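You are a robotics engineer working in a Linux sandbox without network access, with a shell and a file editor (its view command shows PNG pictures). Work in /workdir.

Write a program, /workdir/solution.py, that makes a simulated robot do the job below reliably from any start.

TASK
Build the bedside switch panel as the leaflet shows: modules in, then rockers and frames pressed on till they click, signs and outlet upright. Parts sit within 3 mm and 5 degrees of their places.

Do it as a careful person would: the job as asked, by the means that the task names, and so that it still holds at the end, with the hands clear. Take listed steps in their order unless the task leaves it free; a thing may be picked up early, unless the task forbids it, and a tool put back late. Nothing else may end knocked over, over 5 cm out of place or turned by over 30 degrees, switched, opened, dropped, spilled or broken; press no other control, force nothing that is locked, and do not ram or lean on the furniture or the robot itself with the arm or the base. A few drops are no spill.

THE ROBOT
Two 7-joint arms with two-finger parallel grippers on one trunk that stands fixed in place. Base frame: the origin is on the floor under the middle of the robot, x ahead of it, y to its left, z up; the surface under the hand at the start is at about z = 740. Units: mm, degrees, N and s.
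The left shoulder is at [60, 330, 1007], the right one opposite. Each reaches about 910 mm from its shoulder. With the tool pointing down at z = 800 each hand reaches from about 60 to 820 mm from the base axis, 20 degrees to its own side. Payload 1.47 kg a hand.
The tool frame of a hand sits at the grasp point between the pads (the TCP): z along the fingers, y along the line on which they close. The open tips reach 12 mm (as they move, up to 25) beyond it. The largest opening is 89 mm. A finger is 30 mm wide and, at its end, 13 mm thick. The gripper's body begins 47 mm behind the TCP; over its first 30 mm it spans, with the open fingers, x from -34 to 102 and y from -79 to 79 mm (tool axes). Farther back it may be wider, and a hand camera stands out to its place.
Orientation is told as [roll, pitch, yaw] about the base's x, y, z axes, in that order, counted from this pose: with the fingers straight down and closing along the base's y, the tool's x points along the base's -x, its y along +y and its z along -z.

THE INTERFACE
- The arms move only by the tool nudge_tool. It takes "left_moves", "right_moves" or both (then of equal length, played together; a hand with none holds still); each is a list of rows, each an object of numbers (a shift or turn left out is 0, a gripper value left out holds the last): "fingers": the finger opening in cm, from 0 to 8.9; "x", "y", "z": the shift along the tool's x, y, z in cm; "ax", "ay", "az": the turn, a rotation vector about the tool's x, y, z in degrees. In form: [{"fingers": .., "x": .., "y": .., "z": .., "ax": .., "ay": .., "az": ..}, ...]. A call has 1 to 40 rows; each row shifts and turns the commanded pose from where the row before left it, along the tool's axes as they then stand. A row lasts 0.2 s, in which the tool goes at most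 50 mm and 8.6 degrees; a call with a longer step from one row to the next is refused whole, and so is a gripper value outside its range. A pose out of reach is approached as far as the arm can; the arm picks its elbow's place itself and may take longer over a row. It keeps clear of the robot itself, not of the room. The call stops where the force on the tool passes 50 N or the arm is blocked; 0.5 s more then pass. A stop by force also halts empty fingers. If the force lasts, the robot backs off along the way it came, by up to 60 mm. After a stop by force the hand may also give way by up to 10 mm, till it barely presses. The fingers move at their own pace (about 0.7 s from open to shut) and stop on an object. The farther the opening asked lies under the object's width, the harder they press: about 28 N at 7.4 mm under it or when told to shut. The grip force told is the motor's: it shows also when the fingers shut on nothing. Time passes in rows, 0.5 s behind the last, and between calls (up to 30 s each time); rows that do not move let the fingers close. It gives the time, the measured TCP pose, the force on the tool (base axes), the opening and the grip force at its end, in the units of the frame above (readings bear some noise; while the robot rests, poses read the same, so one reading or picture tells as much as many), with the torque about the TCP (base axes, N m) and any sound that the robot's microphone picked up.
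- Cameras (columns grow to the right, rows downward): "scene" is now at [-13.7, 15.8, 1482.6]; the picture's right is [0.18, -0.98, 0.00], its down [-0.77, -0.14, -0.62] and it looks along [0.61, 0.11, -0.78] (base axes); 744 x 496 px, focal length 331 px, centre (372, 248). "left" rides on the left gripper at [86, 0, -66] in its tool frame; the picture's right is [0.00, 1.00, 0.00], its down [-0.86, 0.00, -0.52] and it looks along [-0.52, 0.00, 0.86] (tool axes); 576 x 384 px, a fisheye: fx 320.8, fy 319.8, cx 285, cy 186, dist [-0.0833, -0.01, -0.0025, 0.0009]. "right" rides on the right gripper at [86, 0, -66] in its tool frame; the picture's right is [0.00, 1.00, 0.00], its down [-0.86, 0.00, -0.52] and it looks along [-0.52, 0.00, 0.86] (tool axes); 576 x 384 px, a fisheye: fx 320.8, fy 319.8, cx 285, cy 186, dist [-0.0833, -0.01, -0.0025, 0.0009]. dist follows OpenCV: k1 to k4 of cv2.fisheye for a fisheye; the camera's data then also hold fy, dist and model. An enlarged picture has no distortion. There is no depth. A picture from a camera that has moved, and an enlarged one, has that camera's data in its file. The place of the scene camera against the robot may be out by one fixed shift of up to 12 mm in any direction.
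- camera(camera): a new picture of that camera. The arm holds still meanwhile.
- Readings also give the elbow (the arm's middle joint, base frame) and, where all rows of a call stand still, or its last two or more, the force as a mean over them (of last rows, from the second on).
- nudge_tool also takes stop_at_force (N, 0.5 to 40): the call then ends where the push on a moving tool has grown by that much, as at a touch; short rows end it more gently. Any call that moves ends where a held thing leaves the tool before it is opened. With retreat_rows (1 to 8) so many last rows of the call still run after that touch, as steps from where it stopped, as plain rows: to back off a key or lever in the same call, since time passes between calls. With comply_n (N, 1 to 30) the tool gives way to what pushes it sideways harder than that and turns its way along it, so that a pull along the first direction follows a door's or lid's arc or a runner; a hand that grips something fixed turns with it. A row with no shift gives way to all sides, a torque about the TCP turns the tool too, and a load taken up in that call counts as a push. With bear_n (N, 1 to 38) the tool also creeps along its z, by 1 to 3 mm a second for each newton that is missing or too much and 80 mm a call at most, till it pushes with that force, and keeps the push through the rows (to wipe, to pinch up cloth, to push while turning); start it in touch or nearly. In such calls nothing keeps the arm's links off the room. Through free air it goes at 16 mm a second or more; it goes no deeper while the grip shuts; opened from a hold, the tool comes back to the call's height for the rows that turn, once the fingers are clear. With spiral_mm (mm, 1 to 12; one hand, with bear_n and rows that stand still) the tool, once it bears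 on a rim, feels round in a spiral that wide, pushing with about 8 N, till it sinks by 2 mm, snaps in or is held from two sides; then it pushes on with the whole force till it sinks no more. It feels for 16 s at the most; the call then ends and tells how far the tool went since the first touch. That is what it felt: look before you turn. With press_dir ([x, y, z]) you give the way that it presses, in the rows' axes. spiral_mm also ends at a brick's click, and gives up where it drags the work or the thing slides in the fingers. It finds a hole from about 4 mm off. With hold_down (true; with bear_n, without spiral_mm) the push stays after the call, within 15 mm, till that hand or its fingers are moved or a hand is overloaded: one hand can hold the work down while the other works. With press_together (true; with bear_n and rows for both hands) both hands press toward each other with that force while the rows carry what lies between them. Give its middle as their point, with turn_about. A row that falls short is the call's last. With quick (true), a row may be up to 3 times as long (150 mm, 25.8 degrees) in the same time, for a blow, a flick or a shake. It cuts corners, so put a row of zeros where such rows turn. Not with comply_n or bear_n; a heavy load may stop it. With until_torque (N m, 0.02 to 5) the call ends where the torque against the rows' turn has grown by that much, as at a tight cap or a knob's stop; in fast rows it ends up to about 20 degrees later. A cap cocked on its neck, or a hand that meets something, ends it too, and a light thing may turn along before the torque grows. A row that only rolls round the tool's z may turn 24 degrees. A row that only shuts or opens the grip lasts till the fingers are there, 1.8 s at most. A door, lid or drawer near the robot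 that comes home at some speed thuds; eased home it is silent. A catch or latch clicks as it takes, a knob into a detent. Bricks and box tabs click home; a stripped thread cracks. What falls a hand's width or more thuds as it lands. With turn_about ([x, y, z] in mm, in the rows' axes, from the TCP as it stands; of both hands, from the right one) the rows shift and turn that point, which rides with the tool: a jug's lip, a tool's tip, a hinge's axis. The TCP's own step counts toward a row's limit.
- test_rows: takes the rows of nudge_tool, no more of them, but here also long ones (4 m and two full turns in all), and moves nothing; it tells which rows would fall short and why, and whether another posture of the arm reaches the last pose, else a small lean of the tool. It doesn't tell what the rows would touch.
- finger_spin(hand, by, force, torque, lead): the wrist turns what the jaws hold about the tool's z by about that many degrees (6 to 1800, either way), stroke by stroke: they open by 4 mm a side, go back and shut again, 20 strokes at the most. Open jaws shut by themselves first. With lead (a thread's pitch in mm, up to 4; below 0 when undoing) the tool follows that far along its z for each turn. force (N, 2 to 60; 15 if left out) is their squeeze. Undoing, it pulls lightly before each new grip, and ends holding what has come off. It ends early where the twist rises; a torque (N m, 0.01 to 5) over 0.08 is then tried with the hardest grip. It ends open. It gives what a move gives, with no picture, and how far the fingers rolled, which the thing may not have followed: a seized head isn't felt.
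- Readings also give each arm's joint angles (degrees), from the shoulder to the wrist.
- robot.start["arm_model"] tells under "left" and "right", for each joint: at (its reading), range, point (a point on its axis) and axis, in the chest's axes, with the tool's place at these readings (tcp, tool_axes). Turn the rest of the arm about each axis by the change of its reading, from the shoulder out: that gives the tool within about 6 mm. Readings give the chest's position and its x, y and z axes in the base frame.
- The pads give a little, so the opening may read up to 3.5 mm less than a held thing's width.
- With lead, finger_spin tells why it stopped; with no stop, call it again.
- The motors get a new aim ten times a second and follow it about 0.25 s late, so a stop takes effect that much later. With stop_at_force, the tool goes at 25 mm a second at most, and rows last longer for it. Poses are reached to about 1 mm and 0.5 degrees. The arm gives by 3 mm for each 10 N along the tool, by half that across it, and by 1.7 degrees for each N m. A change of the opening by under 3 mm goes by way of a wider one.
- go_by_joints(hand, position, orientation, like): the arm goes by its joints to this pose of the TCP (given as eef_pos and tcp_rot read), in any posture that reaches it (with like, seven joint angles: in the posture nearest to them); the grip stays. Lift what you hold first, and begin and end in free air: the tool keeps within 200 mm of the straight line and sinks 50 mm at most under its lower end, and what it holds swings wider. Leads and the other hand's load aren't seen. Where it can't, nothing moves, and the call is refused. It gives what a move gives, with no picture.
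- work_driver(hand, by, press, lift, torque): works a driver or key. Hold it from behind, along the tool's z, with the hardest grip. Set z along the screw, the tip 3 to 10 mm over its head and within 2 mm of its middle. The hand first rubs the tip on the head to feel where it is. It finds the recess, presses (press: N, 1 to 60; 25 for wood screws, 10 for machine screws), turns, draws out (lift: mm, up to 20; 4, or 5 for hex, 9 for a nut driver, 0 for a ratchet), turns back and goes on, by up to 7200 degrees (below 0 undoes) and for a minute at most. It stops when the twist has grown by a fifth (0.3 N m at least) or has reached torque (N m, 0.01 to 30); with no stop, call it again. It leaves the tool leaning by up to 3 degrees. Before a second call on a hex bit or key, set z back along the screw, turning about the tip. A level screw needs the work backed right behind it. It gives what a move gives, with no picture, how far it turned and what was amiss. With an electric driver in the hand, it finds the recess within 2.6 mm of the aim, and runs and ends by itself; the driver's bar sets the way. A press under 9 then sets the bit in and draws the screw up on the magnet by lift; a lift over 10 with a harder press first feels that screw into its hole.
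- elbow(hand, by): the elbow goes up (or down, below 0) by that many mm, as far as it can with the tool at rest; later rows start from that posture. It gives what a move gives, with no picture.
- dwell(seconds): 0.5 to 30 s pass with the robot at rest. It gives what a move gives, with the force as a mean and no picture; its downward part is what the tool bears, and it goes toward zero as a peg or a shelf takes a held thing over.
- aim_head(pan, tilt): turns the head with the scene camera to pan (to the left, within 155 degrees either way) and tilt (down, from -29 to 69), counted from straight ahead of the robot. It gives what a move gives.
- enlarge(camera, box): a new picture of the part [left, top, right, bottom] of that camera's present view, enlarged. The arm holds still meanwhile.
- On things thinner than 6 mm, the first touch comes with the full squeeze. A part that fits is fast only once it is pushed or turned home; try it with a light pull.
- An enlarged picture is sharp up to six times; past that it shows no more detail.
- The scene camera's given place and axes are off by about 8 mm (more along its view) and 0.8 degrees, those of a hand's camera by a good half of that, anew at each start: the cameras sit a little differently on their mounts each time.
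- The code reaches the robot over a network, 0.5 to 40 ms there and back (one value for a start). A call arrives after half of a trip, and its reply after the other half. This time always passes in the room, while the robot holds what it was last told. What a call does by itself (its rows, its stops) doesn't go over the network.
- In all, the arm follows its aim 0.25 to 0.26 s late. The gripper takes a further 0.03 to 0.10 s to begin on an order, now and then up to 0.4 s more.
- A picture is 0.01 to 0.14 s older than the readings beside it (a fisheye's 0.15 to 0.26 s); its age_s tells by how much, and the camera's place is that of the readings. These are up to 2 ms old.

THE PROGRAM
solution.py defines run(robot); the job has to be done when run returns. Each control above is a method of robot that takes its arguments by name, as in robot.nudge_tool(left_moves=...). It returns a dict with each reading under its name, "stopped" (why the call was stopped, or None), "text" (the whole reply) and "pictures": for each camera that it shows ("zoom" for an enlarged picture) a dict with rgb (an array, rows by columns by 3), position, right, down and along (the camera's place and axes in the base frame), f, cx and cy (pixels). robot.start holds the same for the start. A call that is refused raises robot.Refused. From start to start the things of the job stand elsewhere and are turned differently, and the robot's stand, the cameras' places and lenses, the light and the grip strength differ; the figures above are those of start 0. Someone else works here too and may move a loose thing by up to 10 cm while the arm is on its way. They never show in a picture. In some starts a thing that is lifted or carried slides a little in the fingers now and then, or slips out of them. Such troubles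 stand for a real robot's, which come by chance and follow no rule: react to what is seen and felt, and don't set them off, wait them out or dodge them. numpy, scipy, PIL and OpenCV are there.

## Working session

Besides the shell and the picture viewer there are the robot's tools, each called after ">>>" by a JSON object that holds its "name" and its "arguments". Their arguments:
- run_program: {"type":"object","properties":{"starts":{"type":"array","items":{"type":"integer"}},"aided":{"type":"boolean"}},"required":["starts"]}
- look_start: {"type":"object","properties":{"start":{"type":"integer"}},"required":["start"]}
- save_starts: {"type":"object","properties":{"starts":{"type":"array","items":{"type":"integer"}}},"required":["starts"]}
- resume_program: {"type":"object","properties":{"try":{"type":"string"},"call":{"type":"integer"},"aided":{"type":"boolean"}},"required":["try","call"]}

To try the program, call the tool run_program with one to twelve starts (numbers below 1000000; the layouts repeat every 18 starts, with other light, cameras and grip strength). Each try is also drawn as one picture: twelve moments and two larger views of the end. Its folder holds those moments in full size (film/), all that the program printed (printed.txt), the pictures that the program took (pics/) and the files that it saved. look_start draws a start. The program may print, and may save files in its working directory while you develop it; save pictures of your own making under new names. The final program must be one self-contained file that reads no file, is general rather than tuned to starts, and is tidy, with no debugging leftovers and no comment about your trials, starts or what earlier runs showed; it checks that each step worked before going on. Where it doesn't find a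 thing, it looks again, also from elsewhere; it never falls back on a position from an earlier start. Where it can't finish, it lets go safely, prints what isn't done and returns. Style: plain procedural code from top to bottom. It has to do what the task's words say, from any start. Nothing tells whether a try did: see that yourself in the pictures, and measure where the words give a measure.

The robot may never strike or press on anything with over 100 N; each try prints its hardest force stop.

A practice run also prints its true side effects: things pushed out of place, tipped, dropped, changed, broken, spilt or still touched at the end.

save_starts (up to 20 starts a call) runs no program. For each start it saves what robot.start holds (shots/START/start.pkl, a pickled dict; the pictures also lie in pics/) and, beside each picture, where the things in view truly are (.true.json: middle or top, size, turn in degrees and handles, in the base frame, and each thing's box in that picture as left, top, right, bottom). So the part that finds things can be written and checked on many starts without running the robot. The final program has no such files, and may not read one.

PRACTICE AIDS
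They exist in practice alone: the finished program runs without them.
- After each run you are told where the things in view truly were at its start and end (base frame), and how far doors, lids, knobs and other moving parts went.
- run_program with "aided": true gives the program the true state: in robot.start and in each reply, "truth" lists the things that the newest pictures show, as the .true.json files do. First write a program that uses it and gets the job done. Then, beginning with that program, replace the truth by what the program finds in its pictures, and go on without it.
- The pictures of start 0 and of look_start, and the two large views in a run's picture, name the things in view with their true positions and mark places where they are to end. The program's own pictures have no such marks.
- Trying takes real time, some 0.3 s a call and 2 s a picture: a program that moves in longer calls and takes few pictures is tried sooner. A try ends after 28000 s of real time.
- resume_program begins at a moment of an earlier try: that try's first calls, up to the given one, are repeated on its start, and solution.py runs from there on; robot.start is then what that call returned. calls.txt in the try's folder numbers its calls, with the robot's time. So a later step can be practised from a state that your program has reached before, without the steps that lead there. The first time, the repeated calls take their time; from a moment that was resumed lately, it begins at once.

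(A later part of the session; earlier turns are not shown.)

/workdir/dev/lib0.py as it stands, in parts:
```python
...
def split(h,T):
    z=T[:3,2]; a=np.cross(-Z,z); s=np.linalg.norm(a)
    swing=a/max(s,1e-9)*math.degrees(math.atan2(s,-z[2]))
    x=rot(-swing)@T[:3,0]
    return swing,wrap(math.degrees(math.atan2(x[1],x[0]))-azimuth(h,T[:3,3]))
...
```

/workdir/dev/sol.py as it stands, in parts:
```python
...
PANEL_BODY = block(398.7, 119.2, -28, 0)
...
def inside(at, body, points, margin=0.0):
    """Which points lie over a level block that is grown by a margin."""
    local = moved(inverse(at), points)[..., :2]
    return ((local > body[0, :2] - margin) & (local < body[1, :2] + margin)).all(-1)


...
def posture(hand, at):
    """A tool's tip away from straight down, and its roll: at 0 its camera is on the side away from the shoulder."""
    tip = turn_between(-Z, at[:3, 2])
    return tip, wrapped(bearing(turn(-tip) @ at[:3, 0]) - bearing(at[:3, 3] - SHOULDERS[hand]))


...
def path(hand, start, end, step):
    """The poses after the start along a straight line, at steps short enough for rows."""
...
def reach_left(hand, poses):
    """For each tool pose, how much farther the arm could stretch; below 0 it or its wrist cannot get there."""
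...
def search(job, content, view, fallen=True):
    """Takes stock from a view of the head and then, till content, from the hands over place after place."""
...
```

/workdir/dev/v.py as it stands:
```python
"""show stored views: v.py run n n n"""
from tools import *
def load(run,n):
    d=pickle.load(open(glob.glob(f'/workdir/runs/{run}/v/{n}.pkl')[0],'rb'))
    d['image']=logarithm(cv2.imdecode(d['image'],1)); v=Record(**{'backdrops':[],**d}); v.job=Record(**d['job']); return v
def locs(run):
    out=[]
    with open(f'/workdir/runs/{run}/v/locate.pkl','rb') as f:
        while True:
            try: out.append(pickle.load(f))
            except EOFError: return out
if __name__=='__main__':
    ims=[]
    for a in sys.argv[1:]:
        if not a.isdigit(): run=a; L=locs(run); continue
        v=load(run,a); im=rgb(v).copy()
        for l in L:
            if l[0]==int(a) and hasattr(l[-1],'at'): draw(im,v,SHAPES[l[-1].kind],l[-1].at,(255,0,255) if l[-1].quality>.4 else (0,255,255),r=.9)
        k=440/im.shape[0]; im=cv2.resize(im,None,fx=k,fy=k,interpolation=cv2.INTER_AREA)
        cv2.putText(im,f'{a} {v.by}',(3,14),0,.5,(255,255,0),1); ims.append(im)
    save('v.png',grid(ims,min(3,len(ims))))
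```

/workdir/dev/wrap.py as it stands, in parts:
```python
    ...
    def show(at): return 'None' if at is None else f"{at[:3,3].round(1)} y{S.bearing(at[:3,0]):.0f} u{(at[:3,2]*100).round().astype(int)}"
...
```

```bash
cd /workdir; for s in 56 61 64; do echo "== $s"; cat runs/030_start$s/notes.txt | sed 's/doubt \([a-z]* [a-z]*\) v/d/g; s/right hand out of reach, approached as far as the arm can[^;]*/OOR/g' | cut -c1-2600; done
```

```text
== 56
refused right [ 274.7 -153.9  870.7] y39 u[ 44  36 -82]; OOR; bear6; bear6; spiral; bear6; INJECT low outlet; DROP outlet [ 327.6 -194.1  837.7] y-92 u[  -2    2 -100]; found seated True; stopped (right hand): the held thing left the tool; travel failed right [ 329.6 -104.3  802.7] y89 u[   0    0 -100]; DROP narrow module [418.1  71.6 868. ] y5 u[   0    0 -100]; refused left [297.6 288.8 959.1] y10 u[ 51 -33 -80]; refused left [346.4 123.2 908.7] y-9 u[ 69 -45 -56]; left hand out of reach, approached as far as the arm can: row 1 (row 1: joint 2, 4 at its ; refused left [346.4 123.2 915. ] y-9 u[ 69 -45 -56]; left hand out of reach, approached as far as the arm can: row 1 (row 1: joint 2, 4 at its ; refused left [346.4 123.2 915. ] y-9 u[ 69 -45 -56]; left hand out of reach, approached as far as the arm can: row 1 (row 1: the arm would meet; travel failed left [346.4 123.2 874.2] y-9 u[ 69 -45 -56]; take failed narrow module; take failed narrow module; refused left [340.4 119.1 909.9] y-8 u[ 71 -42 -56]; left hand out of reach, approached as far as the arm can: row 2 (row 2: the arm would meet; refused left [340.4 119.1 909.1] y-8 u[ 71 -42 -56]; left hand out of reach, approached as far as the arm can: row 1 (row 1: the arm would meet; refused left [340.4 119.1 909.1] y-8 u[ 71 -42 -56]; left hand out of reach, approached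 as far as the arm can: row 1 (row 1: the arm would meet; travel failed left [340.4 119.1 875. ] y-8 u[ 71 -42 -56]; take failed narrow module; take failed narrow module; take failed narrow module; refused left [336.7 105.6 909.8] y-6 u[ 73 -39 -56]; left hand out of reach, approached as far as the arm can: row 2 (row 2: the arm would meet; left hand out of reach, approached as far as the arm can: row 1 (row 1: the arm would meet; refused left [336.7 105.6 908.8] y-6 u[ 73 -39 -56]; left hand out of reach, approached as far as the arm can: row 1 (row 1: the arm would meet; left hand out of reach, approached as far as the arm can: row 1 (row 1: the arm would meet; refused left [336.7 105.6 908.8] y-6 u[ 73 -39 -56]; left hand out of reach, approached as far as the arm can: row 1 (row 1: the arm would meet; left hand out of reach, approached as far as the arm can: row 1 (row 1: the arm would meet; travel failed left [336.7 105.6 875.2] y-6 u[ 73 -39 -56]; refused left [307.7 269.7 959.1] y8 u[ 49 -28 -83]; left hand out of reach, approached as far as the arm can: row 1 (row 1: the arm would meet; stopped in row 3 (right hand): the held thing left the tool; travel failed right [ 421.4 -349.9  796. ] y-3 u[ 41  -2 -91]; DROP narrow module 
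== 61
refused left [368.7 178.4 872.5] y-26 u[ 51 -25 -82]; INJECT low wide module; DROP wide module [428.8 238.6 838.1] y90 u[   0    0 -100]; found seated True; INJECT high wide module; DROP wide module [428.6 115.2 874.5] y90 u[   0    1 -100]; not sitting wide module v 25; not sitting wide module v 26; found seated False; INJECT low wide module; DROP wide module [430.8 115.7 839.9] y-90 u[  -1    1 -100]; found seated True; bear6; bear6; spiral; INJECT high narrow module; DROP narrow module [428.9  15.8 851.2] y-90 u[   0   -1 -100]; not sitting narrow module v 49; not sitting narrow module v 50; found seated False; d 51; d 52; d 53; gone narrow module v 53; stock v 54 missing []; d 55; d 56; gone narrow module v 56; stock v 57 missing []; d 58; d 59; gone narrow module v 59; stock v 60 missing ['narrow module']; stock v 61 missing ['narrow module']; stock v 62 missing ['narrow module']; stock v 63 missing ['narrow module']; stock v 64 missing []; d 65; d 66; d 67; gone narrow module v 67; stock v 68 missing []; d 69; d 70; d 71; gone wide module v 71; stock v 72 missing ['narrow module']; stock v 73 missing []; d 74; d 75; gone narrow module v 75; stock v 76 missing ['narrow module']; stock v 77 missing ['narrow module']; stock v 78 missing []; d 79; d 80; d 81; gone narrow module v 81; stock v 82 missing ['narrow module']; stock v 83 missing ['narrow module']; stock v 84 missing ['narrow module']; stock v 85 missing []; d 86; d 87; gone narrow module v 87; stock v 88 missing ['narrow module']; stock v 89 missing ['narrow module']; stock v 90 missing ['narrow module']; stock v 91 missing ['narrow module']; stock v 92 missing []; d 93; d 94; d 95; gone narrow module v 95; stock v 96 missing ['narrow module']; stock v 97 missing ['narrow module']; stock v 98 missing ['narrow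 module']; stock v 99 missing ['narrow module']; stock v 100 missing ['narrow module']; stock v 101 missing ['narrow module']; stock v 102 missing []; d 103; d 104; gone narrow module v 104; stock v 105 missing ['narrow module']; stock v 106 missing ['narrow module']; stock v 107 missing ['narrow module']; stock v 108 missing ['narrow module']; stock v 109 missing ['narrow module']; stock v 110 missing ['narrow module']; stock v 111 missing ['narrow module']; stock v 112 missing ['narrow module']; stock v 113 missing []; d 114; d 115; d 116; gone narrow module v 116; stock v 117 missing ['narrow module']; stock v 118 missing ['narrow module']; stock v 119 missing ['narrow module']; stock v 120 missing ['narrow module']; stock v 121 missing ['narrow module']; stock v 122 missing []; d 123
== 64
refused left [368.5 178.1 866.3] y-26 u[ 51 -25 -82]; INJECT low narrow module; DROP narrow module [430.4  74.4 839.1] y-90 u[  -1    0 -100]; found seated True; INJECT low red rocker; DROP red rocker [430.3 238.5 828.5] y-90 u[  -1    1 -100]; found seated False; d 55; d 56; gone red rocker v 56; stock v 57 missing []; d 58; d 59; gone red rocker v 59; stock v 60 missing ['red rocker']; stock v 61 missing []; d 62; d 63; refused right [202.  214.1 878.6] y27 u[ 30  16 -94]; OOR; refused right [202.  214.1 878.6] y27 u[ 30  16 -94]; OOR; refused right [202.  214.1 878.6] y27 u[ 30  16 -94]; OOR; travel failed right [202.  214.1 878.6] y27 u[ 30  16 -94]; d 64; gone red rocker v 64; stock v 65 missing ['red rocker']; stock v 66 missing ['red rocker']; stock v 67 missing []; d 68; d 69; gone red rocker v 69; stock v 70 missing ['red rocker']; stock v 71 missing []; d 72; d 73; d 74; gone red rocker v 74; stock v 75 missing []; d 76; d 77; gone red rocker v 77; stock v 78 missing ['red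 rocker']; stock v 79 missing []; d 80; d 81; d 82; gone red rocker v 82; stock v 83 missing ['red rocker']; stock v 84 missing ['red rocker']; stock v 85 missing []; take failed red rocker; d 87; d 88; d 90; take failed red rocker; INJECT low blue rocker; DROP blue rocker [431.1 148.  829.4] y91 u[  -3    0 -100]; found seated False; INJECT low orange rocker; DROP orange rocker [430.2 115.2 829.1] y90 u[  -1   -1 -100]; found seated False; d 113; refused left [ 249.  -200.7  886.8] y-22 u[ 32 -13 -94]; d 114; d 115; gone red rocker v 115; stock v 116 missing ['red rocker']; stock v 117 missing []; d 118; d 119; d 120; gone red rocker v 120; stock v 121 missing ['red rocker']; stock v 122 missing []; refused right [274.5 313.6 923.1] y36 u[ 30  15 -94]; refused right [272.1 337.3 862.5] y0 u[ 47  -3 -88]; OOR; refused right [272.1 337.3 862.5] y0 u[ 47  -3 -88]; OOR; refused right [272.1 337.3 862.5] y0 u[ 47  -3 -88]; OOR; travel failed right [272.1 337.3 862.5] y0 u[ 47  -3 -88]; d 123; d 125; d 126; d 127; gone red rocker v 127; stock v 128 missing ['red rocker']; stock v 129 missing []; d 130; d 131; d 133; d 134; d 135; gone red rocker v 135; stock v 136 missing ['red rocker']; stock v 137 missing []; d 139; take failed red rocker; kind red rocker is green rocker; d 142; d 143; gone green rocker v 143; stock v 144 missing []; d 145; d 146; d 147; gone red rocker v 147; stock v 148 missing ['red rocker']; stock v 149 missing []; d 150; d 151; d 152; gone red rocker v 152
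```

```bash
cd /workdir; grep -A14 "INJECT low red" runs/030_start64/log.txt | cut -c1-200; cd dev; python3 v.py 030_start64 55 56 58 030_start61 51 52 53
```

```text
 462.4 c351 NOTE INJECT low red rocker
 462.4 c351 NOTE DROP red rocker [430.3 238.5 828.5] y-90 u[  -1    1 -100]
 462.4 c351 NOTE found seated False
 467.7 c356   locate v 55 red rocker 1 reach 80 -> red rocker [387.4 317.  768.4] y-180 u[-29  28 -92] q0.38 a0.57 9.3s
 467.7 c356   locate v 55 red rocker 1 reach 80 -> red rocker [430.5 237.7 787.6] y-90 u[  8   3 100] q0.29 a0.93 6.3s
 467.7 c356 NOTE doubt red rocker v 55
 486.5 c359   locate v 56 red rocker 1 reach 80 -> red rocker [396.2 307.3 764.4] y-90 u[-16  20 -97] q0.17 a0.55 8.0s
 486.5 c359   locate v 56 red rocker 1 reach 80 -> red rocker [430.  237.8 788.4] y-91 u[12 -4 99] q0.23 a0.80 9.6s
 486.5 c359 NOTE doubt red rocker v 56
 486.5 c359  examine False red rocker [430.2 238.6 778. ] y0 u[  0   0 100] moved [0. 0. 0.]
 486.5 c359 NOTE gone red rocker v 56
 508.9 c372 head view 57
 508.9 c372   locate v 57 red rocker 1 reach 20 -> red rocker [287.3  33.8 766.1] y-81 u[91  0 41] q0.33 a0.80 2.1s
 508.9 c372 stock 11 missing [] 3s
 508.9 c372 NOTE stock v 57 missing []
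```

View /workdir/pics/v.png

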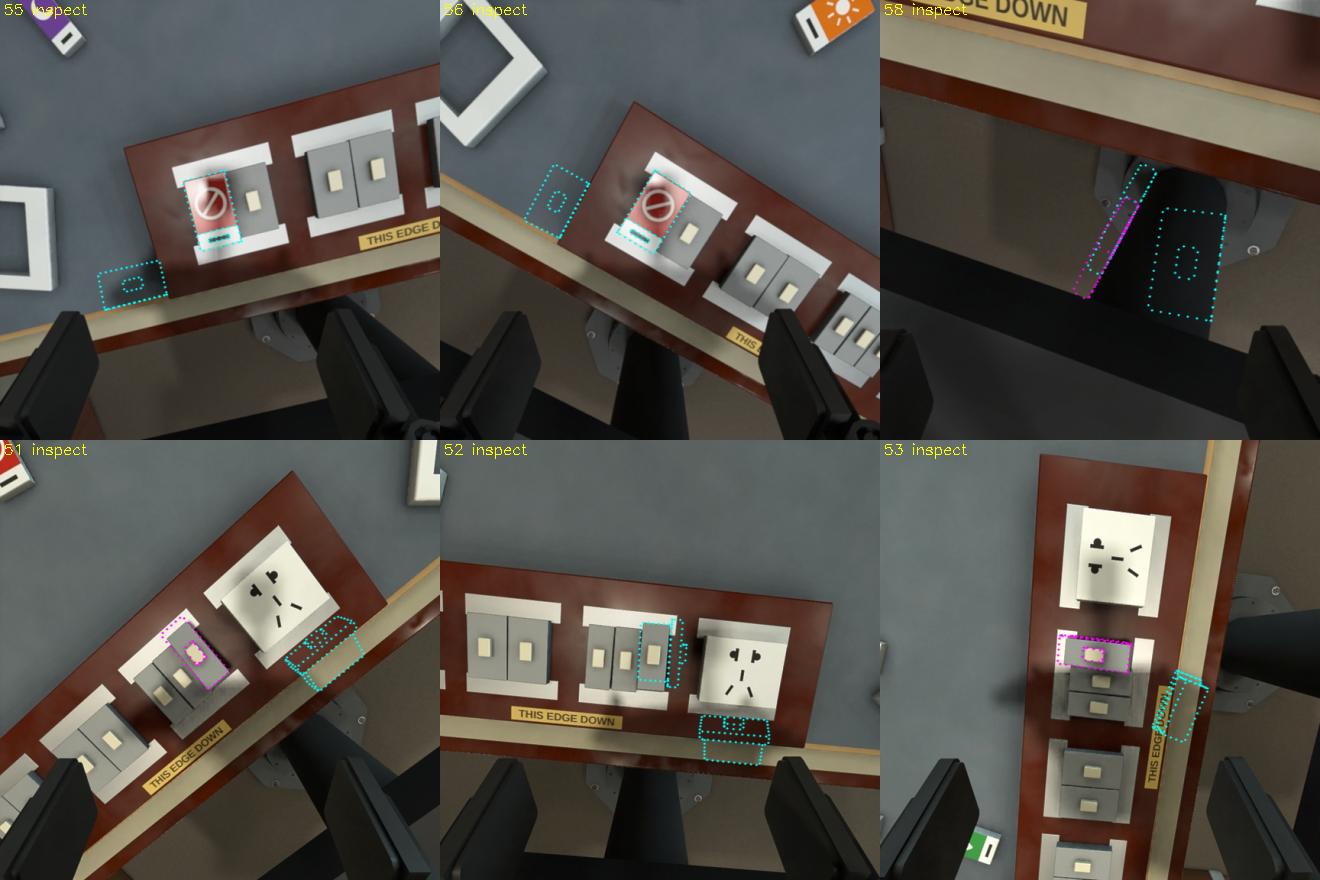

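```bash
cd /workdir; grep -n "DROP\|== \|plan \|examine\|take \|put down\|locate v.*reach 80" runs/030_start56/log.txt | sed -n '/DROP narrow/,$p' | cut -c1-190 | head -90
```

```text
159: 330.2 c233 NOTE DROP narrow module [418.1  71.6 868. ] y5 u[   0    0 -100]
161: 334.1 c237   locate v 35 narrow module 1 reach 80 -> narrow module [432.5  65.1 761.1] y161 u[-91  42  -5] q0.83 a0.98 9.3s
162: 334.1 c237   locate v 35 narrow module 1 reach 80 -> narrow module [433.7  64.4 768.4] y163 u[-87  41 -28] q0.68 a0.79 7.4s
163: 334.1 c237  examine True narrow module [432.5  65.1 761.1] y161 u[-91  42  -5] moved [14.4 -6.5 11.1]
164: 334.1 c237  plan narrow module left w48/58 slim roll17 tilt53 -> roll-0 tilt-17 [396.4 199.6 750. ] y-33 u[  0   0 100] 1.1s
178: 367.4 c248  examine True narrow module [428.6  67.  758.4] y161 u[-91  42   6] moved [-3.8  1.9 -2.7]
179: 367.4 c248  plan narrow module left w48/58 slim roll15 tilt41 -> roll0 tilt-24 [396.6 200.  750. ] y147 u[  0   0 100] 3.0s
182: 385.6 c258  take False off [ 0.   1.4 38.1] op 58.0
183: 385.6 c258 NOTE take failed narrow module
184: 385.6 c258  plan narrow module left w48/58 slim roll15 tilt41 -> roll0 tilt-24 [396.6 200.  750. ] y147 u[  0   0 100] 2.5s
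186: 393.6 c264  examine True narrow module [430.3  63.7 759.1] y132 u[-92  39   4] moved [ 1.7 -3.3  0.7]
187: 393.6 c264  plan narrow module left w48/58 slim roll17 tilt41 -> roll0 tilt-25 [396.6 199.9 750. ] y147 u[  0   0 100] 1.8s
190: 405.8 c272  take False off [ 0.6 -0.2 39.1] op 58.0
191: 405.8 c272 NOTE take failed narrow module
192: 405.8 c272  plan narrow module left w48/58 slim roll18 tilt54 -> roll0 tilt-22 [393.6 201.1 750. ] y147 u[  0   0 100] 5.0s
204: 416.7 c279  examine True narrow module [429.8  60.  759.5] y-157 u[-92  39   5] moved [-0.6 -3.6  0.5]
205: 416.7 c279  plan narrow module right w48/58 slim roll112 tilt-27 -> roll16 tilt48 [532.8 197.7 750. ] y51 u[  0   0 100] 1.9s
207: 433.4 c288  examine True narrow module [430.8  59.1 758.4] y151 u[-92  38   6] moved [ 1.  -1.  -1.1]
208: 433.4 c288  plan narrow module right w48/58 slim roll111 tilt-27 -> roll-16 tilt48 [531.3 198.8 750. ] y21 u[  0   0 100] 1.9s
211: 446.4 c296  take False off [ 0.7  0.2 39. ] op 58.4
212: 446.4 c296 NOTE take failed narrow module
213: 446.4 c296  plan narrow module right w48/58 slim roll111 tilt-27 -> roll-16 tilt48 [531.3 198.8 750. ] y21 u[  0   0 100] 1.1s
215: 452.8 c302  examine True narrow module [429.8  54.8 758.4] y152 u[-93  37   6] moved [-1.  -4.3 -0.1]
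216: 452.8 c302  plan narrow module left w48/58 slim roll20 tilt41 -> roll0 tilt-24 [396.7 200.  750. ] y147 u[  0   0 100] 1.5s
218: 469.5 c312  examine True narrow module [429.3  55.5 758.8] y143 u[-93  36   4] moved [-0.5  0.7  0.4]
219: 469.5 c312  plan narrow module left w48/58 slim roll20 tilt41 -> roll0 tilt-25 [396.6 199.9 750. ] y147 u[  0   0 100] 1.9s
222: 482.2 c320  take False off [-0.1  0.3 37.3] op 58.1
223: 482.2 c320 NOTE take failed narrow module
224: 482.2 c320  plan narrow module left w48/58 slim roll20 tilt41 -> roll0 tilt-25 [396.6 199.9 750. ] y147 u[  0   0 100] 1.6s
226: 489.2 c326  examine True narrow module [429.1  54.4 759.2] y129 u[-94  35   4] moved [-0.2 -1.1  0.4]
227: 489.2 c326  plan narrow module left w48/58 slim roll20 tilt41 -> roll0 tilt-25 [396.6 199.9 750. ] y147 u[  0   0 100] 1.3s
230: 500.8 c334  take False off [ 0.   0.2 38.9] op 58.0
231: 500.8 c334 NOTE take failed narrow module
232: 500.8 c334  plan narrow module left w48/58 slim roll22 tilt54 -> roll0 tilt-22 [393.6 201.1 750. ] y147 u[  0   0 100] 3.3s
250: 514.3 c344  examine True narrow module [428.7  52.3 759.7] y-149 u[-93  35   4] moved [-0.4 -2.1  0.5]
251: 514.3 c344  plan narrow module right w48/58 slim roll114 tilt-27 -> roll-16 tilt49 [531.3 198.9 750. ] y21 u[  0   0 100] 2.3s
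256: 531.0 c353  examine True narrow module [429.5  51.7 758.4] y153 u[-93  35   6] moved [ 0.7 -0.6 -1.4]
257: 531.0 c353  plan narrow module right w48/58 slim roll109 tilt27 -> roll-0 tilt24 [ 404.3 -351.8  759.5] y177 u[100  -4   0] 2.3s
260: 543.1 c359  take True off [ 1.3 -0.4  0. ] op 45.2
264: 544.2 c360 NOTE DROP narrow module [417.9  63.  824.8] y154 u[-49   0 -87]
265: 544.2 c360  put down narrow module [408.   63.1 750. ] y0 u[  0   0 100]
266: 551.1 c366   locate v 45 narrow module 1 reach 80 -> narrow module [430.3  49.  760. ] y-75 u[-99  14   1] q0.76 a0.98 5.5s
267: 551.1 c366   locate v 45 narrow module 1 reach 80 -> narrow module [430.4  48.6 760.3] y86 u[-99  14   0] q0.79 a1.00 6.5s
268: 551.1 c366  examine True narrow module [430.3  49.  760. ] y-75 u[-99  14   1] moved [ 22.3 -14.1  10. ]
269: 551.1 c366  plan narrow module right w48/58  roll-55 tilt0 -> roll0 tilt1 [ 438.4 -351.   759.5] y87 u[-100    6    0] 0.9s
271: 567.0 c369  examine True narrow module [429.7  49.  758.2] y176 u[-99  14   8] moved [-0.6 -0.  -1.7]
272: 567.0 c369  plan narrow module right w48/58  roll-55 tilt0 -> roll0 tilt4 [ 438.4 -351.   759.5] y-89 u[-100    6    0] 0.7s
274: 574.8 c373  take True off [ 0.2 -0.4  0.3] op 48.6
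278: 586.7 c380  put down narrow module [ 438.4 -351.   759.5] y-89 u[-100    6    0]
279: 586.7 c380  plan narrow module left w48/58  roll-121 tilt-28 -> roll-15 tilt54 [ 529.1 -276.8  750. ] y-67 u[  0   0 100] 0.3s
292: 603.6 c393  examine True narrow module [ 442.1 -350.8  758.5] y-176 u[-100    6    5] moved [ 3.8  0.3 -1. ]
293: 603.6 c393  plan narrow module left w48/58  roll-121 tilt-28 -> roll0 tilt51 [ 528.6 -277.1  750. ] y-52 u[  0   0 100] 0.4s
305: 610.7 c398  examine True narrow module [ 442.3 -350.5  758.5] y174 u[-100    5    5] moved [ 0.2  0.3 -0.1]
306: 610.7 c398  plan narrow module left w48/58  roll-121 tilt-28 -> roll0 tilt51 [ 528.6 -277.1  750. ] y-52 u[  0   0 100] 0.4s
328: 617.4 c406  examine True narrow module [ 442.  -350.6  758.7] y-171 u[-100    6    6] moved [-0.3 -0.1  0.2]
329: 617.4 c406  plan narrow module left w48/58  roll-121 tilt-28 -> roll0 tilt51 [ 528.6 -277.1  750. ] y-52 u[  0   0 100] 0.4s
351: 624.5 c414  examine True narrow module [ 442.  -350.8  758.4] y177 u[-100    5    5] moved [-0.  -0.2 -0.3]
352: 624.5 c414  plan narrow module left w48/58  roll-121 tilt-28 -> roll0 tilt51 [ 528.6 -277.1  750. ] y-52 u[  0   0 100] 0.6s
364: 628.2 c417  plan purple rocker right w20/30  roll-55 tilt0 -> roll-0 tilt-0 [ 458.5 -218.4  750. ] y106 u[  0   0 100] 1.0s
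366: 641.4 c426  examine True purple rocker [ 444.  -285.3  750. ] y41 u[  0   0 100] moved [-1.5 -0.6  0. ]
367: 641.4 c426  plan purple rocker right w20/30  roll-55 tilt0 -> roll0 tilt0 [ 458.5 -218.4  750. ] y106 u[  0   0 100] 0.8s
369: 651.5 c430  take True off [-0.1  0.4  1.2] op 19.6
373: 661.2 c436  put down purple rocker [ 458.5 -218.4  750. ] y106 u[  0   0 100]
374: 661.2 c436  plan narrow module left w48/58  roll-121 tilt-28 -> roll-15 tilt51 [ 529.4 -228.9  750. ] y-65 u[  0   0 100] 0.7s
386: 680.0 c450  examine True narrow module [ 442.3 -350.6  758.4] y178 u[-100    5    5] moved [0.4 0.2 0.1]
387: 680.0 c450  plan narrow module left w48/58  roll-121 tilt-28 -> roll-15 tilt51 [ 529.4 -228.9  750. ] y-65 u[  0   0 100] 0.7s
399: 685.1 c455  examine True narrow module [ 441.9 -350.9  758.4] y177 u[-100    5    5] moved [-0.4 -0.3 -0. ]
400: 685.1 c455  plan narrow module left w48/58  roll-121 tilt-28 -> roll-15 tilt51 [ 529.4 -228.9  750. ] y-65 u[  0   0 100] 0.7s
422: 692.5 c463  examine True narrow module [ 442.3 -350.5  758.5] y173 u[-100    5    5] moved [0.3 0.3 0.1]
423: 692.5 c463  plan narrow module left w48/58  roll-121 tilt-28 -> roll-15 tilt51 [ 529.4 -228.9  750. ] y-65 u[  0   0 100] 0.7s
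445: 699.7 c471  examine True narrow module [ 442.  -350.8  758.5] y-180 u[-100    6    5] moved [-0.2 -0.3  0. ]
446: 699.7 c471  plan narrow module left w48/58  roll-121 tilt-28 -> roll-15 tilt51 [ 529.4 -228.9  750. ] y-65 u[  0   0 100] 0.6s
458: 703.8 c474  plan yellow rocker right w20/30  roll-45 tilt0 -> roll0 tilt0 [ 530.4 -231.   750. ] y102 u[  0   0 100] 1.1s
460: 718.4 c483  examine True yellow rocker [ 510.3 -357.   750. ] y42 u[  0   0 100] moved [-0.9 -0.1 -0. ]
461: 718.4 c483  plan yellow rocker right w20/30  roll-44 tilt0 -> roll-0 tilt-0 [ 530.4 -231.   750. ] y102 u[  0   0 100] 1.1s
463: 730.0 c487  take True off [-0.1  0.1 -0.7] op 19.7
467: 739.5 c493  put down yellow rocker [ 530.4 -231.   750. ] y102 u[  0   0 100]
468: 739.5 c493 == END narrow module False real 1366 cpu 195
469: 739.5 c493 == FILL narrow module 44.5
470: 739.5 c493  plan narrow module right w48/60  roll-25 tilt-0 -> roll49 tilt0 SEAT 0.3s
472: 743.8 c498  examine True narrow module [475.6 -72.8 750.1] y6 u[  0   0 100] moved [-0.4 -2.6  0.1]
473: 743.8 c498  plan narrow module right w48/60  roll-25 tilt-0 -> roll49 tilt0 SEAT 0.3s
475: 750.3 c502  take True off [-0.1 -0.9  0.8] op 48.8
486: 769.2 c520 == END narrow module True real 1429 cpu 199
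487: 769.2 c520 == FILL narrow module 24.2
488: 769.2 c520  plan narrow module left w48/58  roll98 tilt-14 -> roll0 tilt50 [530.1 -61.5 750. ] y-40 u[  0   0 100] 0.7s
490: 779.9 c528  examine True narrow module [348.1 340.9 748. ] y106 u[-25  93  27] moved [-3.6  1.2 -0.2]
491: 779.9 c528  plan narrow module left w48/58  roll98 tilt-14 -> roll0 tilt52 [530.1 -61.5 750. ] y-40 u[  0   0 100] 0.7s
493: 788.0 c532  take True off [-0.3 -0.2  0.2] op 49.3
498: 803.0 c541  put down narrow module [530.1 -61.5 750. ] y-40 u[  0   0 100]
```

```bash
cd /workdir; sed -n '152,160p;164,191p;207,212p;279,300p' runs/030_start56/log.txt | cut -c1-230; cd dev; python3 v.py 030_start56 35 36 37 38 40 44
```

```text
 321.3 c227  examine True narrow module [419.3  90.8 750.1] y177 u[  0   0 100] moved [-0.2 -0.3 -0.4]
 321.3 c227  plan narrow module right w48/60  roll-52 tilt-0 -> roll49 tilt0 SEAT 0.1s
 326.2 c230    lower left 0.2 xy [ 0.2 -0.5]
 327.9 c231  take True off [ 0.2 -0.5  0.1] op 48.8
 330.2 c233     go_by_joints ['stopped (right hand): the held thing left the tool'] F [1.5, -0.7, 0.0] op 41.4
 330.2 c233 NOTE stopped (right hand): the held thing left the tool
 330.2 c233 NOTE travel failed right [ 329.6 -104.3  802.7] y89 u[   0    0 -100]
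 330.2 c233 NOTE DROP narrow module [418.1  71.6 868. ] y5 u[   0    0 -100]
 334.1 c237   locate v 35 orange rocker 1 reach 10 -> orange rocker [495.5  19.8 750.1] y150 u[  0   0 100] q0.85 a0.81 1.1s
 334.1 c237  plan narrow module left w48/58 slim roll17 tilt53 -> roll-0 tilt-17 [396.4 199.6 750. ] y-33 u[  0   0 100] 1.1s
 360.5 c242 NOTE refused left [297.6 288.8 959.1] y10 u[ 51 -33 -80]
 364.1 c243 NOTE refused left [346.4 123.2 908.7] y-9 u[ 69 -45 -56]
 364.9 c244     nudge_tool ['left hand out of reach, approached as far as the arm can: row 1 (row 1: joint 2, 4 at its end (1 is at the shoulder); short by 24.0 mm and 5.0 degrees)'] F [0.4, 0.0, 0.0] op 88.7
 364.9 c244 NOTE left hand out of reach, approached as far as the arm can: row 1 (row 1: joint 2, 4 at its 
 364.9 c244 NOTE refused left [346.4 123.2 915. ] y-9 u[ 69 -45 -56]
 365.7 c245     nudge_tool ['left hand out of reach, approached as far as the arm can: row 1 (row 1: joint 2, 4 at its end (1 is at the shoulder); short by 41.0 mm and 8.0 degrees)'] F [-0.3, -0.1, -1.1] op 88.7
 365.7 c245 NOTE left hand out of reach, approached as far as the arm can: row 1 (row 1: joint 2, 4 at its 
 365.7 c245 NOTE refused left [346.4 123.2 915. ] y-9 u[ 69 -45 -56]
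 366.4 c246     nudge_tool ["left hand out of reach, approached as far as the arm can: row 1 (row 1: the arm would meet the robot's body; short by 40.0 mm and 8.0 degrees)"] F [0.0, -0.4, -0.2] op 88.7
 366.4 c246 NOTE left hand out of reach, approached as far as the arm can: row 1 (row 1: the arm would meet
 366.4 c246 NOTE travel failed left [346.4 123.2 874.2] y-9 u[ 69 -45 -56]
 367.4 c248   locate v 36 orange rocker 1 reach 10 -> orange rocker [492.   22.6 750.3] y151 u[ -2   1 100] q0.64 a0.85 0.7s
 367.4 c248   locate v 36 narrow module 1 reach 14 -> narrow module [428.6  67.  758.4] y161 u[-91  42   6] q0.63 a0.85 1.2s
 367.4 c248  examine True narrow module [428.6  67.  758.4] y161 u[-91  42   6] moved [-3.8  1.9 -2.7]
 367.4 c248  plan narrow module left w48/58 slim roll15 tilt41 -> roll0 tilt-24 [396.6 200.  750. ] y147 u[  0   0 100] 3.0s
 379.4 c253    lower left 0.9 xy [0.6 1.2]
 381.2 c254    lower left 1.6 xy [0.7 0.1]
 385.6 c258  take False off [ 0.   1.4 38.1] op 58.0
 385.6 c258 NOTE take failed narrow module
 385.6 c258  plan narrow module left w48/58 slim roll15 tilt41 -> roll0 tilt-24 [396.6 200.  750. ] y147 u[  0   0 100] 2.5s
 393.6 c264   locate v 37 narrow module 1 reach 14 -> narrow module [430.3  63.7 759.1] y132 u[-92  39   4] q0.72 a0.94 1.6s
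 393.6 c264  examine True narrow module [430.3  63.7 759.1] y132 u[-92  39   4] moved [ 1.7 -3.3  0.7]
 393.6 c264  plan narrow module left w48/58 slim roll17 tilt41 -> roll0 tilt-25 [396.6 199.9 750. ] y147 u[  0   0 100] 1.8s
 400.5 c267    lower left -0.1 xy [ 1.1 -0.8]
 402.2 c268    lower left 1.1 xy [-0.1 -1.2]
 405.8 c272  take False off [ 0.6 -0.2 39.1] op 58.0
 405.8 c272 NOTE take failed narrow module
 433.4 c288  examine True narrow module [430.8  59.1 758.4] y151 u[-92  38   6] moved [ 1.  -1.  -1.1]
 433.4 c288  plan narrow module right w48/58 slim roll111 tilt-27 -> roll-16 tilt48 [531.3 198.8 750. ] y21 u[  0   0 100] 1.9s
 440.8 c291    lower left 0.3 xy [ 0.9 -1.1]
 442.6 c292    lower left 0.4 xy [ 0.9 -0.8]
 446.4 c296  take False off [ 0.7  0.2 39. ] op 58.4
 446.4 c296 NOTE take failed narrow module
 586.7 c380  plan narrow module left w48/58  roll-121 tilt-28 -> roll-15 tilt54 [ 529.1 -276.8  750. ] y-67 u[  0   0 100] 0.3s
 598.5 c388 NOTE refused left [ 421.  -350.   869.8] y177 u[   0    0 -100]
 600.0 c389     nudge_tool ['left hand out of reach, approached as far as the arm can: row 4 (row 4: the arm is stretched; short by 17.0 mm and 2.0 degrees)'] F [-0.1, 0.5, 0.1] op 88.9
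 600.0 c389 NOTE left hand out of reach, approached as far as the arm can: row 4 (row 4: the arm is stretch
 600.0 c389 NOTE refused left [ 421.  -350.   869.8] y177 u[   0    0 -100]
 600.9 c390     nudge_tool ['left hand out of reach, approached as far as the arm can: row 1 (row 1: the arm is stretched; short by 30.0 mm and 4.0 degrees)'] F [0.2, 1.0, -0.4] op 88.9
 600.9 c390 NOTE left hand out of reach, approached as far as the arm can: row 1 (row 1: the arm is stretch
 600.9 c390 NOTE refused left [ 421.  -350.   869.8] y177 u[   0    0 -100]
 602.6 c391     nudge_tool ['left hand out of reach, approached as far as the arm can: row 1 (row 1: the arm is stretched; short by 29.0 mm and 4.0 degrees)'] F [-0.3, 0.6, -0.1] op 88.9
 602.6 c391 NOTE left hand out of reach, approached as far as the arm can: row 1 (row 1: the arm is stretch
 602.6 c391 NOTE travel failed left [ 421.  -350.   869.8] y177 u[   0    0 -100]
 603.6 c393   locate v 47 frame 1 reach 10 -> frame [ 391.2 -440.7  750. ] y59 u[  0   0 100] q0.83 a0.88 2.4s
 603.6 c393   locate v 47 narrow module 1 reach 14 -> narrow module [ 442.1 -350.8  758.5] y-176 u[-100    6    5] q0.67 a0.93 0.7s
 603.6 c393  examine True narrow module [ 442.1 -350.8  758.5] y-176 u[-100    6    5] moved [ 3.8  0.3 -1. ]
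 603.6 c393  plan narrow module left w48/58  roll-121 tilt-28 -> roll0 tilt51 [ 528.6 -277.1  750. ] y-52 u[  0   0 100] 0.4s
 603.6 c393 NOTE refused left [ 424.8 -349.   870. ] y177 u[   0   -1 -100]
 607.9 c394     nudge_tool ['left hand out of reach, approached as far as the arm can: row 1 (row 1: the arm is stretched; short by 28.0 mm and 4.0 degrees)'] F [0.0, -0.3, 0.3] op 88.9
 607.9 c394 NOTE left hand out of reach, approached as far as the arm can: row 1 (row 1: the arm is stretch
 607.9 c394 NOTE refused left [ 424.8 -349.   870. ] y177 u[   0   -1 -100]
 608.8 c395     nudge_tool ['left hand out of reach, approached as far as the arm can: row 1 (row 1: the arm is stretched; short by 28.0 mm and 4.0 degrees)'] F [0.0, 0.3, -0.2] op 88.9
 608.8 c395 NOTE left hand out of reach, approached as far as the arm can: row 1 (row 1: the arm is stretch
 608.8 c395 NOTE refused left [ 424.8 -349.   870. ] y177 u[   0   -1 -100]
```

View /workdir/pics/v.png

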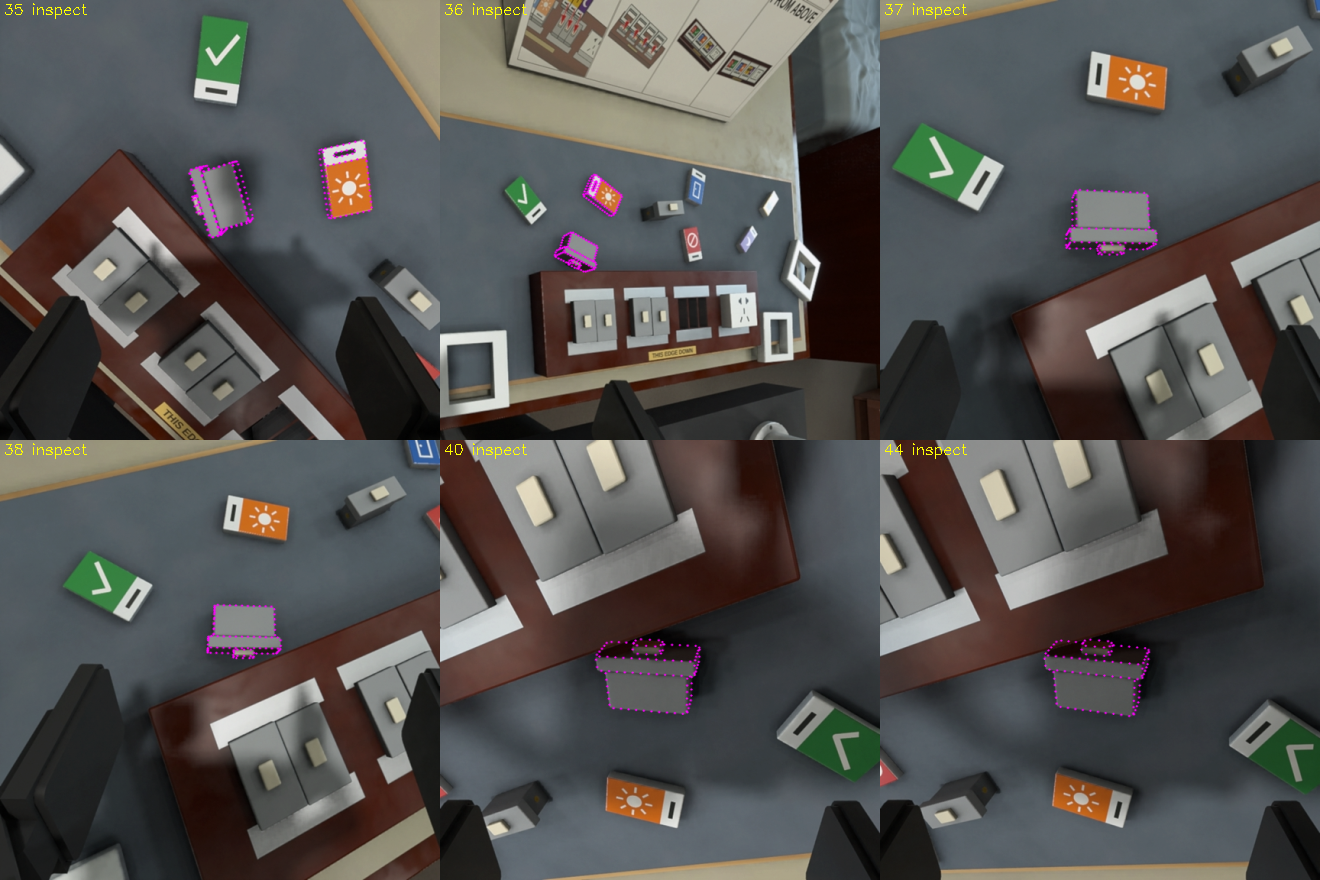

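```bash
cd /workdir; cat > dev/t45.py <<'EOF'
import glob,re,collections
C=collections.Counter()
for p in sorted(glob.glob('/workdir/runs/02[0-5]*/log.txt')+glob.glob('/workdir/runs/03*/log.txt')):
    plan=None
    for l in open(p):
        if ' plan ' in l and 'no plan' not in l: plan=l
        if '  take ' in l and plan:
            fam=[f for f in('module','outlet','rocker','frame') if f in plan][0]; t=abs(int(re.search(r'tilt(-?\d+)',plan)[1]))
            C[fam,'slim' in plan,'SEAT' in plan,t>20,'True' in l]+=1
for k in sorted(C): print(k,C[k])
EOF
python3 dev/t45.py; cd dev; cat > t46.py <<'EOF'
from v import *
import os
R=[]
for p in glob.glob('/workdir/runs/02[135]*/v/[0-9]*.pkl')+glob.glob('/workdir/runs/03*/v/[0-9]*.pkl'):
    d=pickle.load(open(p,'rb'))
    if d['by']=='inspect':
        r=reach_left(d['hand'],d['tool'][None])[0]; R.append(r)
        if r<0: print(p.split('/')[3],os.path.basename(p),d['hand'],round(r),show(d['tool']),round(posture(d['hand'],d['tool'])[1]))
print(len(R),np.percentile(R,(0,1,2,5,10)))
EOF
python3 t46.py | sort | tail -60
```

```text
('frame', False, False, False, True) 10
('frame', False, True, False, False) 3
('frame', False, True, False, True) 69
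('module', False, False, False, False) 8
('module', False, False, False, True) 38
('module', False, False, True, True) 13
('module', False, True, False, False) 5
('module', False, True, False, True) 185
('module', True, False, True, False) 5
('module', True, False, True, True) 4
('outlet', False, False, False, True) 3
('outlet', False, True, False, True) 26
('rocker', False, False, False, False) 8
('rocker', False, False, False, True) 50
('rocker', False, False, True, False) 1
('rocker', False, False, True, True) 4
('rocker', False, True, False, True) 142
('rocker', True, False, False, False) 7
('rocker', True, False, False, True) 4
('rocker', True, False, True, True) 7
021_start14 82.pkl right -4 [ 451.4 -201.8  861.2] yaw 17.8 up [ 0.78  0.26 -0.57] 0
021_start15 22.pkl left -17 [636.5 -73.3 882. ] yaw -135.7 up [-0.01 -0.02 -1.  ] -101
021_start8 11.pkl right -9 [463.2 238.9 882. ] yaw 31.1 up [ 0.01  0.   -1.  ] -24
023_start1 10.pkl left -14 [764.5 351.4 872.1] yaw 106.1 up [ 0.01  0.02 -1.  ] 104
023_start4 77.pkl left -1 [411.9 104.2 866. ] yaw 178.0 up [-0.01 -0.21 -0.98] -149
023_start4 78.pkl left -1 [414.1 101.1 865.6] yaw 178.0 up [-0.01 -0.2  -0.98] -149
023_start5 29.pkl right -1 [345.4  23.6 895.7] yaw 84.6 up [ 0.08  0.66 -0.74] 33
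023_start5 39.pkl right -15 [545.1 175.6 881.8] yaw 60.4 up [-0. -0. -1.] 14
023_start6 150.pkl right -30 [ 446.1 -326.   862.1] yaw 0.7 up [ 0.82  0.01 -0.57] 0
023_start6 157.pkl right -16 [449.4 267.  849.7] yaw 59.9 up [ 0.  0. -1.] 3
023_start6 38.pkl left -8 [ 523.3 -185.2  881.8] yaw -70.0 up [-0.  0. -1.] -22
025_start39 59.pkl left -2 [640.8 -49.6 859. ] yaw -8.7 up [-0.  0. -1.] 24
025_start42 20.pkl left -3 [ 521.9 -182.2  882.3] yaw -70.1 up [ 0.01  0.   -1.  ] -22
025_start42 79.pkl right -16 [449.5 266.3 850.1] yaw 60.1 up [ 0.  0. -1.] 3
025_start46 79.pkl left -19 [644.4 -75.1 859.2] yaw -44.3 up [-0.  0. -1.] -10
025_start48 10.pkl left -9 [757.3 312.8 882.2] yaw 117.2 up [ 0.01  0.   -1.  ] 119
025_start48 60.pkl right -16 [ 742.4 -419.4  860.1] yaw -104.2 up [-0.07  0.02 -1.  ] -97
025_start48 64.pkl right -2 [630.   67.8 859.2] yaw 24.2 up [ 0.  0. -1.] -11
025_start48 71.pkl left -18 [764.8 254.8 865.6] yaw -20.7 up [-0. -0. -1.] -15
025_start51 27.pkl left -14 [630.9 -79.1 882. ] yaw -135.4 up [ 0.01 -0.01 -1.  ] -100
025_start53 60.pkl left -2 [627.6 -69.6 859.2] yaw 90.1 up [-0. -0. -1.] 125
030_start56 36.pkl left -96 [301.8 276.3 956.6] yaw 8.3 up [ 0.52 -0.33 -0.79] 14
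030_start56 37.pkl left -10 [361.3 121.8 877.4] yaw -13.7 up [ 0.54 -0.42 -0.73] 15
030_start56 38.pkl left -19 [367.5 102.9 909. ] yaw -10.6 up [ 0.65 -0.42 -0.63] 18
030_start56 41.pkl left -1 [359.1 104.1 877.2] yaw -10.9 up [ 0.57 -0.39 -0.73] 20
030_start56 42.pkl left -2 [357.2 104.9 876.8] yaw -11.2 up [ 0.57 -0.38 -0.73] 20
030_start56 43.pkl left -18 [361.6  94.5 908.6] yaw -8.3 up [ 0.68 -0.38 -0.63] 22
030_start56 47.pkl left -26 [ 410.1 -293.3  875.1] yaw -175.4 up [-0. -0. -1.] -115
030_start56 48.pkl left -26 [ 410.2 -294.6  874.6] yaw -176.2 up [ 0. -0. -1.] -115
030_start56 49.pkl left -26 [ 408.2 -295.7  872.6] yaw -176.7 up [ 0. -0. -1.] -116
030_start56 50.pkl left -26 [ 408.4 -297.3  871.4] yaw -177.7 up [ 0.01 -0.01 -1.  ] -117
030_start56 52.pkl left -27 [ 408.4 -293.4  880.4] yaw -175.0 up [ 0. -0. -1.] -114
030_start56 53.pkl left -27 [ 407.4 -294.2  879.3] yaw -175.5 up [ 0. -0. -1.] -115
030_start56 54.pkl left -27 [ 406.5 -296.2  876.2] yaw -176.5 up [ 0. -0. -1.] -115
030_start56 55.pkl left -26 [ 405.5 -297.7  875. ] yaw -177.0 up [ 0.   -0.01 -1.  ] -116
030_start56 68.pkl left -25 [ 408.7 -299.9  867.7] yaw -167.8 up [ 0.   -0.02 -1.  ] -107
030_start56 69.pkl left -25 [ 408.7 -299.9  867.7] yaw -168.2 up [ 0.   -0.02 -1.  ] -107
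030_start56 70.pkl left -25 [ 408.7 -300.6  867.3] yaw -168.7 up [ 0.   -0.02 -1.  ] -108
030_start56 71.pkl left -25 [ 407.6 -300.9  866.8] yaw -169.7 up [ 0.   -0.02 -1.  ] -109
030_start64 92.pkl right -24 [ 704.5 -218.2  858.3] yaw -59.6 up [-0.22 -0.13 -0.97] -69
827 [-96.01 -25.72 -18.58   4.98  36.79]
```

```bash
cd /workdir/dev; cat > t47.py <<'EOF'
"""list examine sequences of fallen parts on/near the panel"""
from v import *
import os,re
for p in sorted(glob.glob('/workdir/runs/02[2-5]*/log.txt')+glob.glob('/workdir/runs/03*/log.txt')):
    run=p.split('/')[3]; seq=[]; out=[]
    for l in open(p):
        m=re.search(r'locate v (\d+) .* reach (14|15|80)',l)
        if m and int(m[1]) not in seq: seq.append(int(m[1]))
        if ' examine ' in l:
            if len(seq)>1:
                v=load(run,seq[0])
                if inside(v.job.panel,PANEL_BODY,v.spot,5): out.append((seq,l.split('examine')[1][:44]))
            seq=[]
    for o in out[:14]: print(run,*o)
EOF
python3 t47.py; cat t39.py | head -40
```

```text
023_start1 [24, 25]  True wide module [618.7   5.4 784.1] y-153 
023_start1 [51, 52]  False narrow module [489.7 129.4 778. ] y0 
023_start1 [54, 55, 56]  False narrow module [416.   70.5 812.2] y18
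023_start1 [67, 68]  False narrow module [480.1  45.6 778. ] y-9
023_start1 [69, 70]  False narrow module [480.3 134.6 778. ] y-9
023_start1 [71, 72]  False narrow module [479.8 -43.4 778. ] y-9
023_start1 [73, 74]  False narrow module [480.6 223.6 778. ] y-9
023_start1 [96, 97]  False narrow module [480.1  45.6 778. ] y-9
023_start1 [98, 99]  False narrow module [479.8 -43.4 778. ] y-9
023_start1 [100, 101, 102]  False narrow module [565.3 168.3 760.2] y15
023_start1 [103, 104]  False narrow module [480.6 223.6 778. ] y-9
023_start1 [115, 116]  False narrow module [480.1  45.6 778. ] y-9
023_start1 [117, 118, 119]  False narrow module [562.6 167.8 761.4] y17
023_start1 [120, 121]  False narrow module [479.8 -43.4 778. ] y-9
023_start4 [35, 36]  False wide module [344.4 -20.3 778. ] y0 u[
023_start4 [54, 55]  True narrow module [368.9 -46.  789.7] y166
023_start4 [117, 118]  True frame [321.4  48.8 793.6] y119 u[  0  
023_start4 [127, 128]  False frame [ 325.4 -238.7  778. ] y0 u[  0
023_start5 [50, 51]  False narrow module [337.9  86.7 778. ] y0 
023_start5 [64, 65]  False narrow module [330.7  17.9 778. ] y0 
023_start5 [69, 70]  False narrow module [355.  30. 778.] y0 u[ 
023_start5 [99, 100]  True orange rocker [374.9  97.  778. ] y-14
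023_start6 [14, 15]  True wide module [329.8  78.9 773.5] y90 u[
023_start6 [45, 46]  False outlet [ 377.1 -234.1  778. ] y0 u[  
023_start6 [49, 50]  True outlet [ 421.6 -231.4  750.3] y-88 u[ 
023_start6 [100, 101]  True green rocker [465.1  51.7 759.3] y-135
025_start39 [28, 29, 30]  True wide module [430.  119.2 812. ] y90 u[
025_start39 [31, 32]  True wide module [428.5 118.9 758.2] y90 u[
025_start39 [33, 34]  True wide module [431.5 121.9 769.1] y91 u[
025_start39 [35, 36]  True wide module [428.7 121.4 817.6] y-89 u
025_start46 [35, 36]  True narrow module [433.4  45.5 805. ] y90 
025_start46 [42, 43]  True narrow module [429.2  47.8 763.7] y90 
025_start46 [45, 46]  True narrow module [430.9  46.  812.2] y89 
030_start61 [51, 52, 53]  False narrow module [434.8  21.5 780.6] y89
030_start61 [143, 144, 145]  False narrow module [313.8 237.7 762.6] y-1
030_start64 [55, 56]  False red rocker [430.2 238.6 778. ] y0 u[ 
"""regression on the fallen-part views of injected runs: t39.py out.pkl half"""
from v import *
import sol,os,re
cv2.setNumThreads(1)
def cases():
    for run in sorted(os.path.basename(p) for p in glob.glob('/workdir/runs/02[3-9]_start*')+glob.glob('/workdir/runs/03*_start*') if os.path.exists(p+'/v')):
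        log=open(f'/workdir/runs/{run}/log.txt').read()
        doubts=set(map(int,re.findall(r'NOTE doubt .* v (\d+)',log)))
        for n in sorted(int(os.path.basename(p)[:-4]) for p in glob.glob(f'/workdir/runs/{run}/v/[0-9]*.pkl')):
            d=pickle.load(open(f'/workdir/runs/{run}/v/{n}.pkl','rb'))
            if d['by']!='inspect': continue
            part=min(d['job']['loose'],key=lambda p:length(moved(p.at,SHAPES[p.kind].middle)-d['spot']))
            if part.fallen or n in doubts: yield run,n
def redo(run,n):
    v=load(run,n); job=v.job; job.readings={}
    part=min(job.loose,key=lambda p:length(moved(p.at,SHAPES[p.kind].middle)-v.spot))
    for p in job.loose: p.sure=True
    sol.hand_view=lambda *a:v
    t=time.process_time(); r=sol.inspect(job,v.hand,part); r.dt=time.process_time()-t; r.fallen=part.fallen; return r
if __name__=='__main__':
    if not os.path.exists('/tmp/cases.pkl'): pickle.dump(list(cases()),open('/tmp/cases.pkl','wb'))
    C=pickle.load(open('/tmp/cases.pkl','rb')); h=int(sys.argv[2])
    if h<0: print(len(C)); sys.exit()
    pickle.dump({c:redo(*c) for c in C[h::2]},open(f'/tmp/{sys.argv[1]}{h}.pkl','wb'))
```

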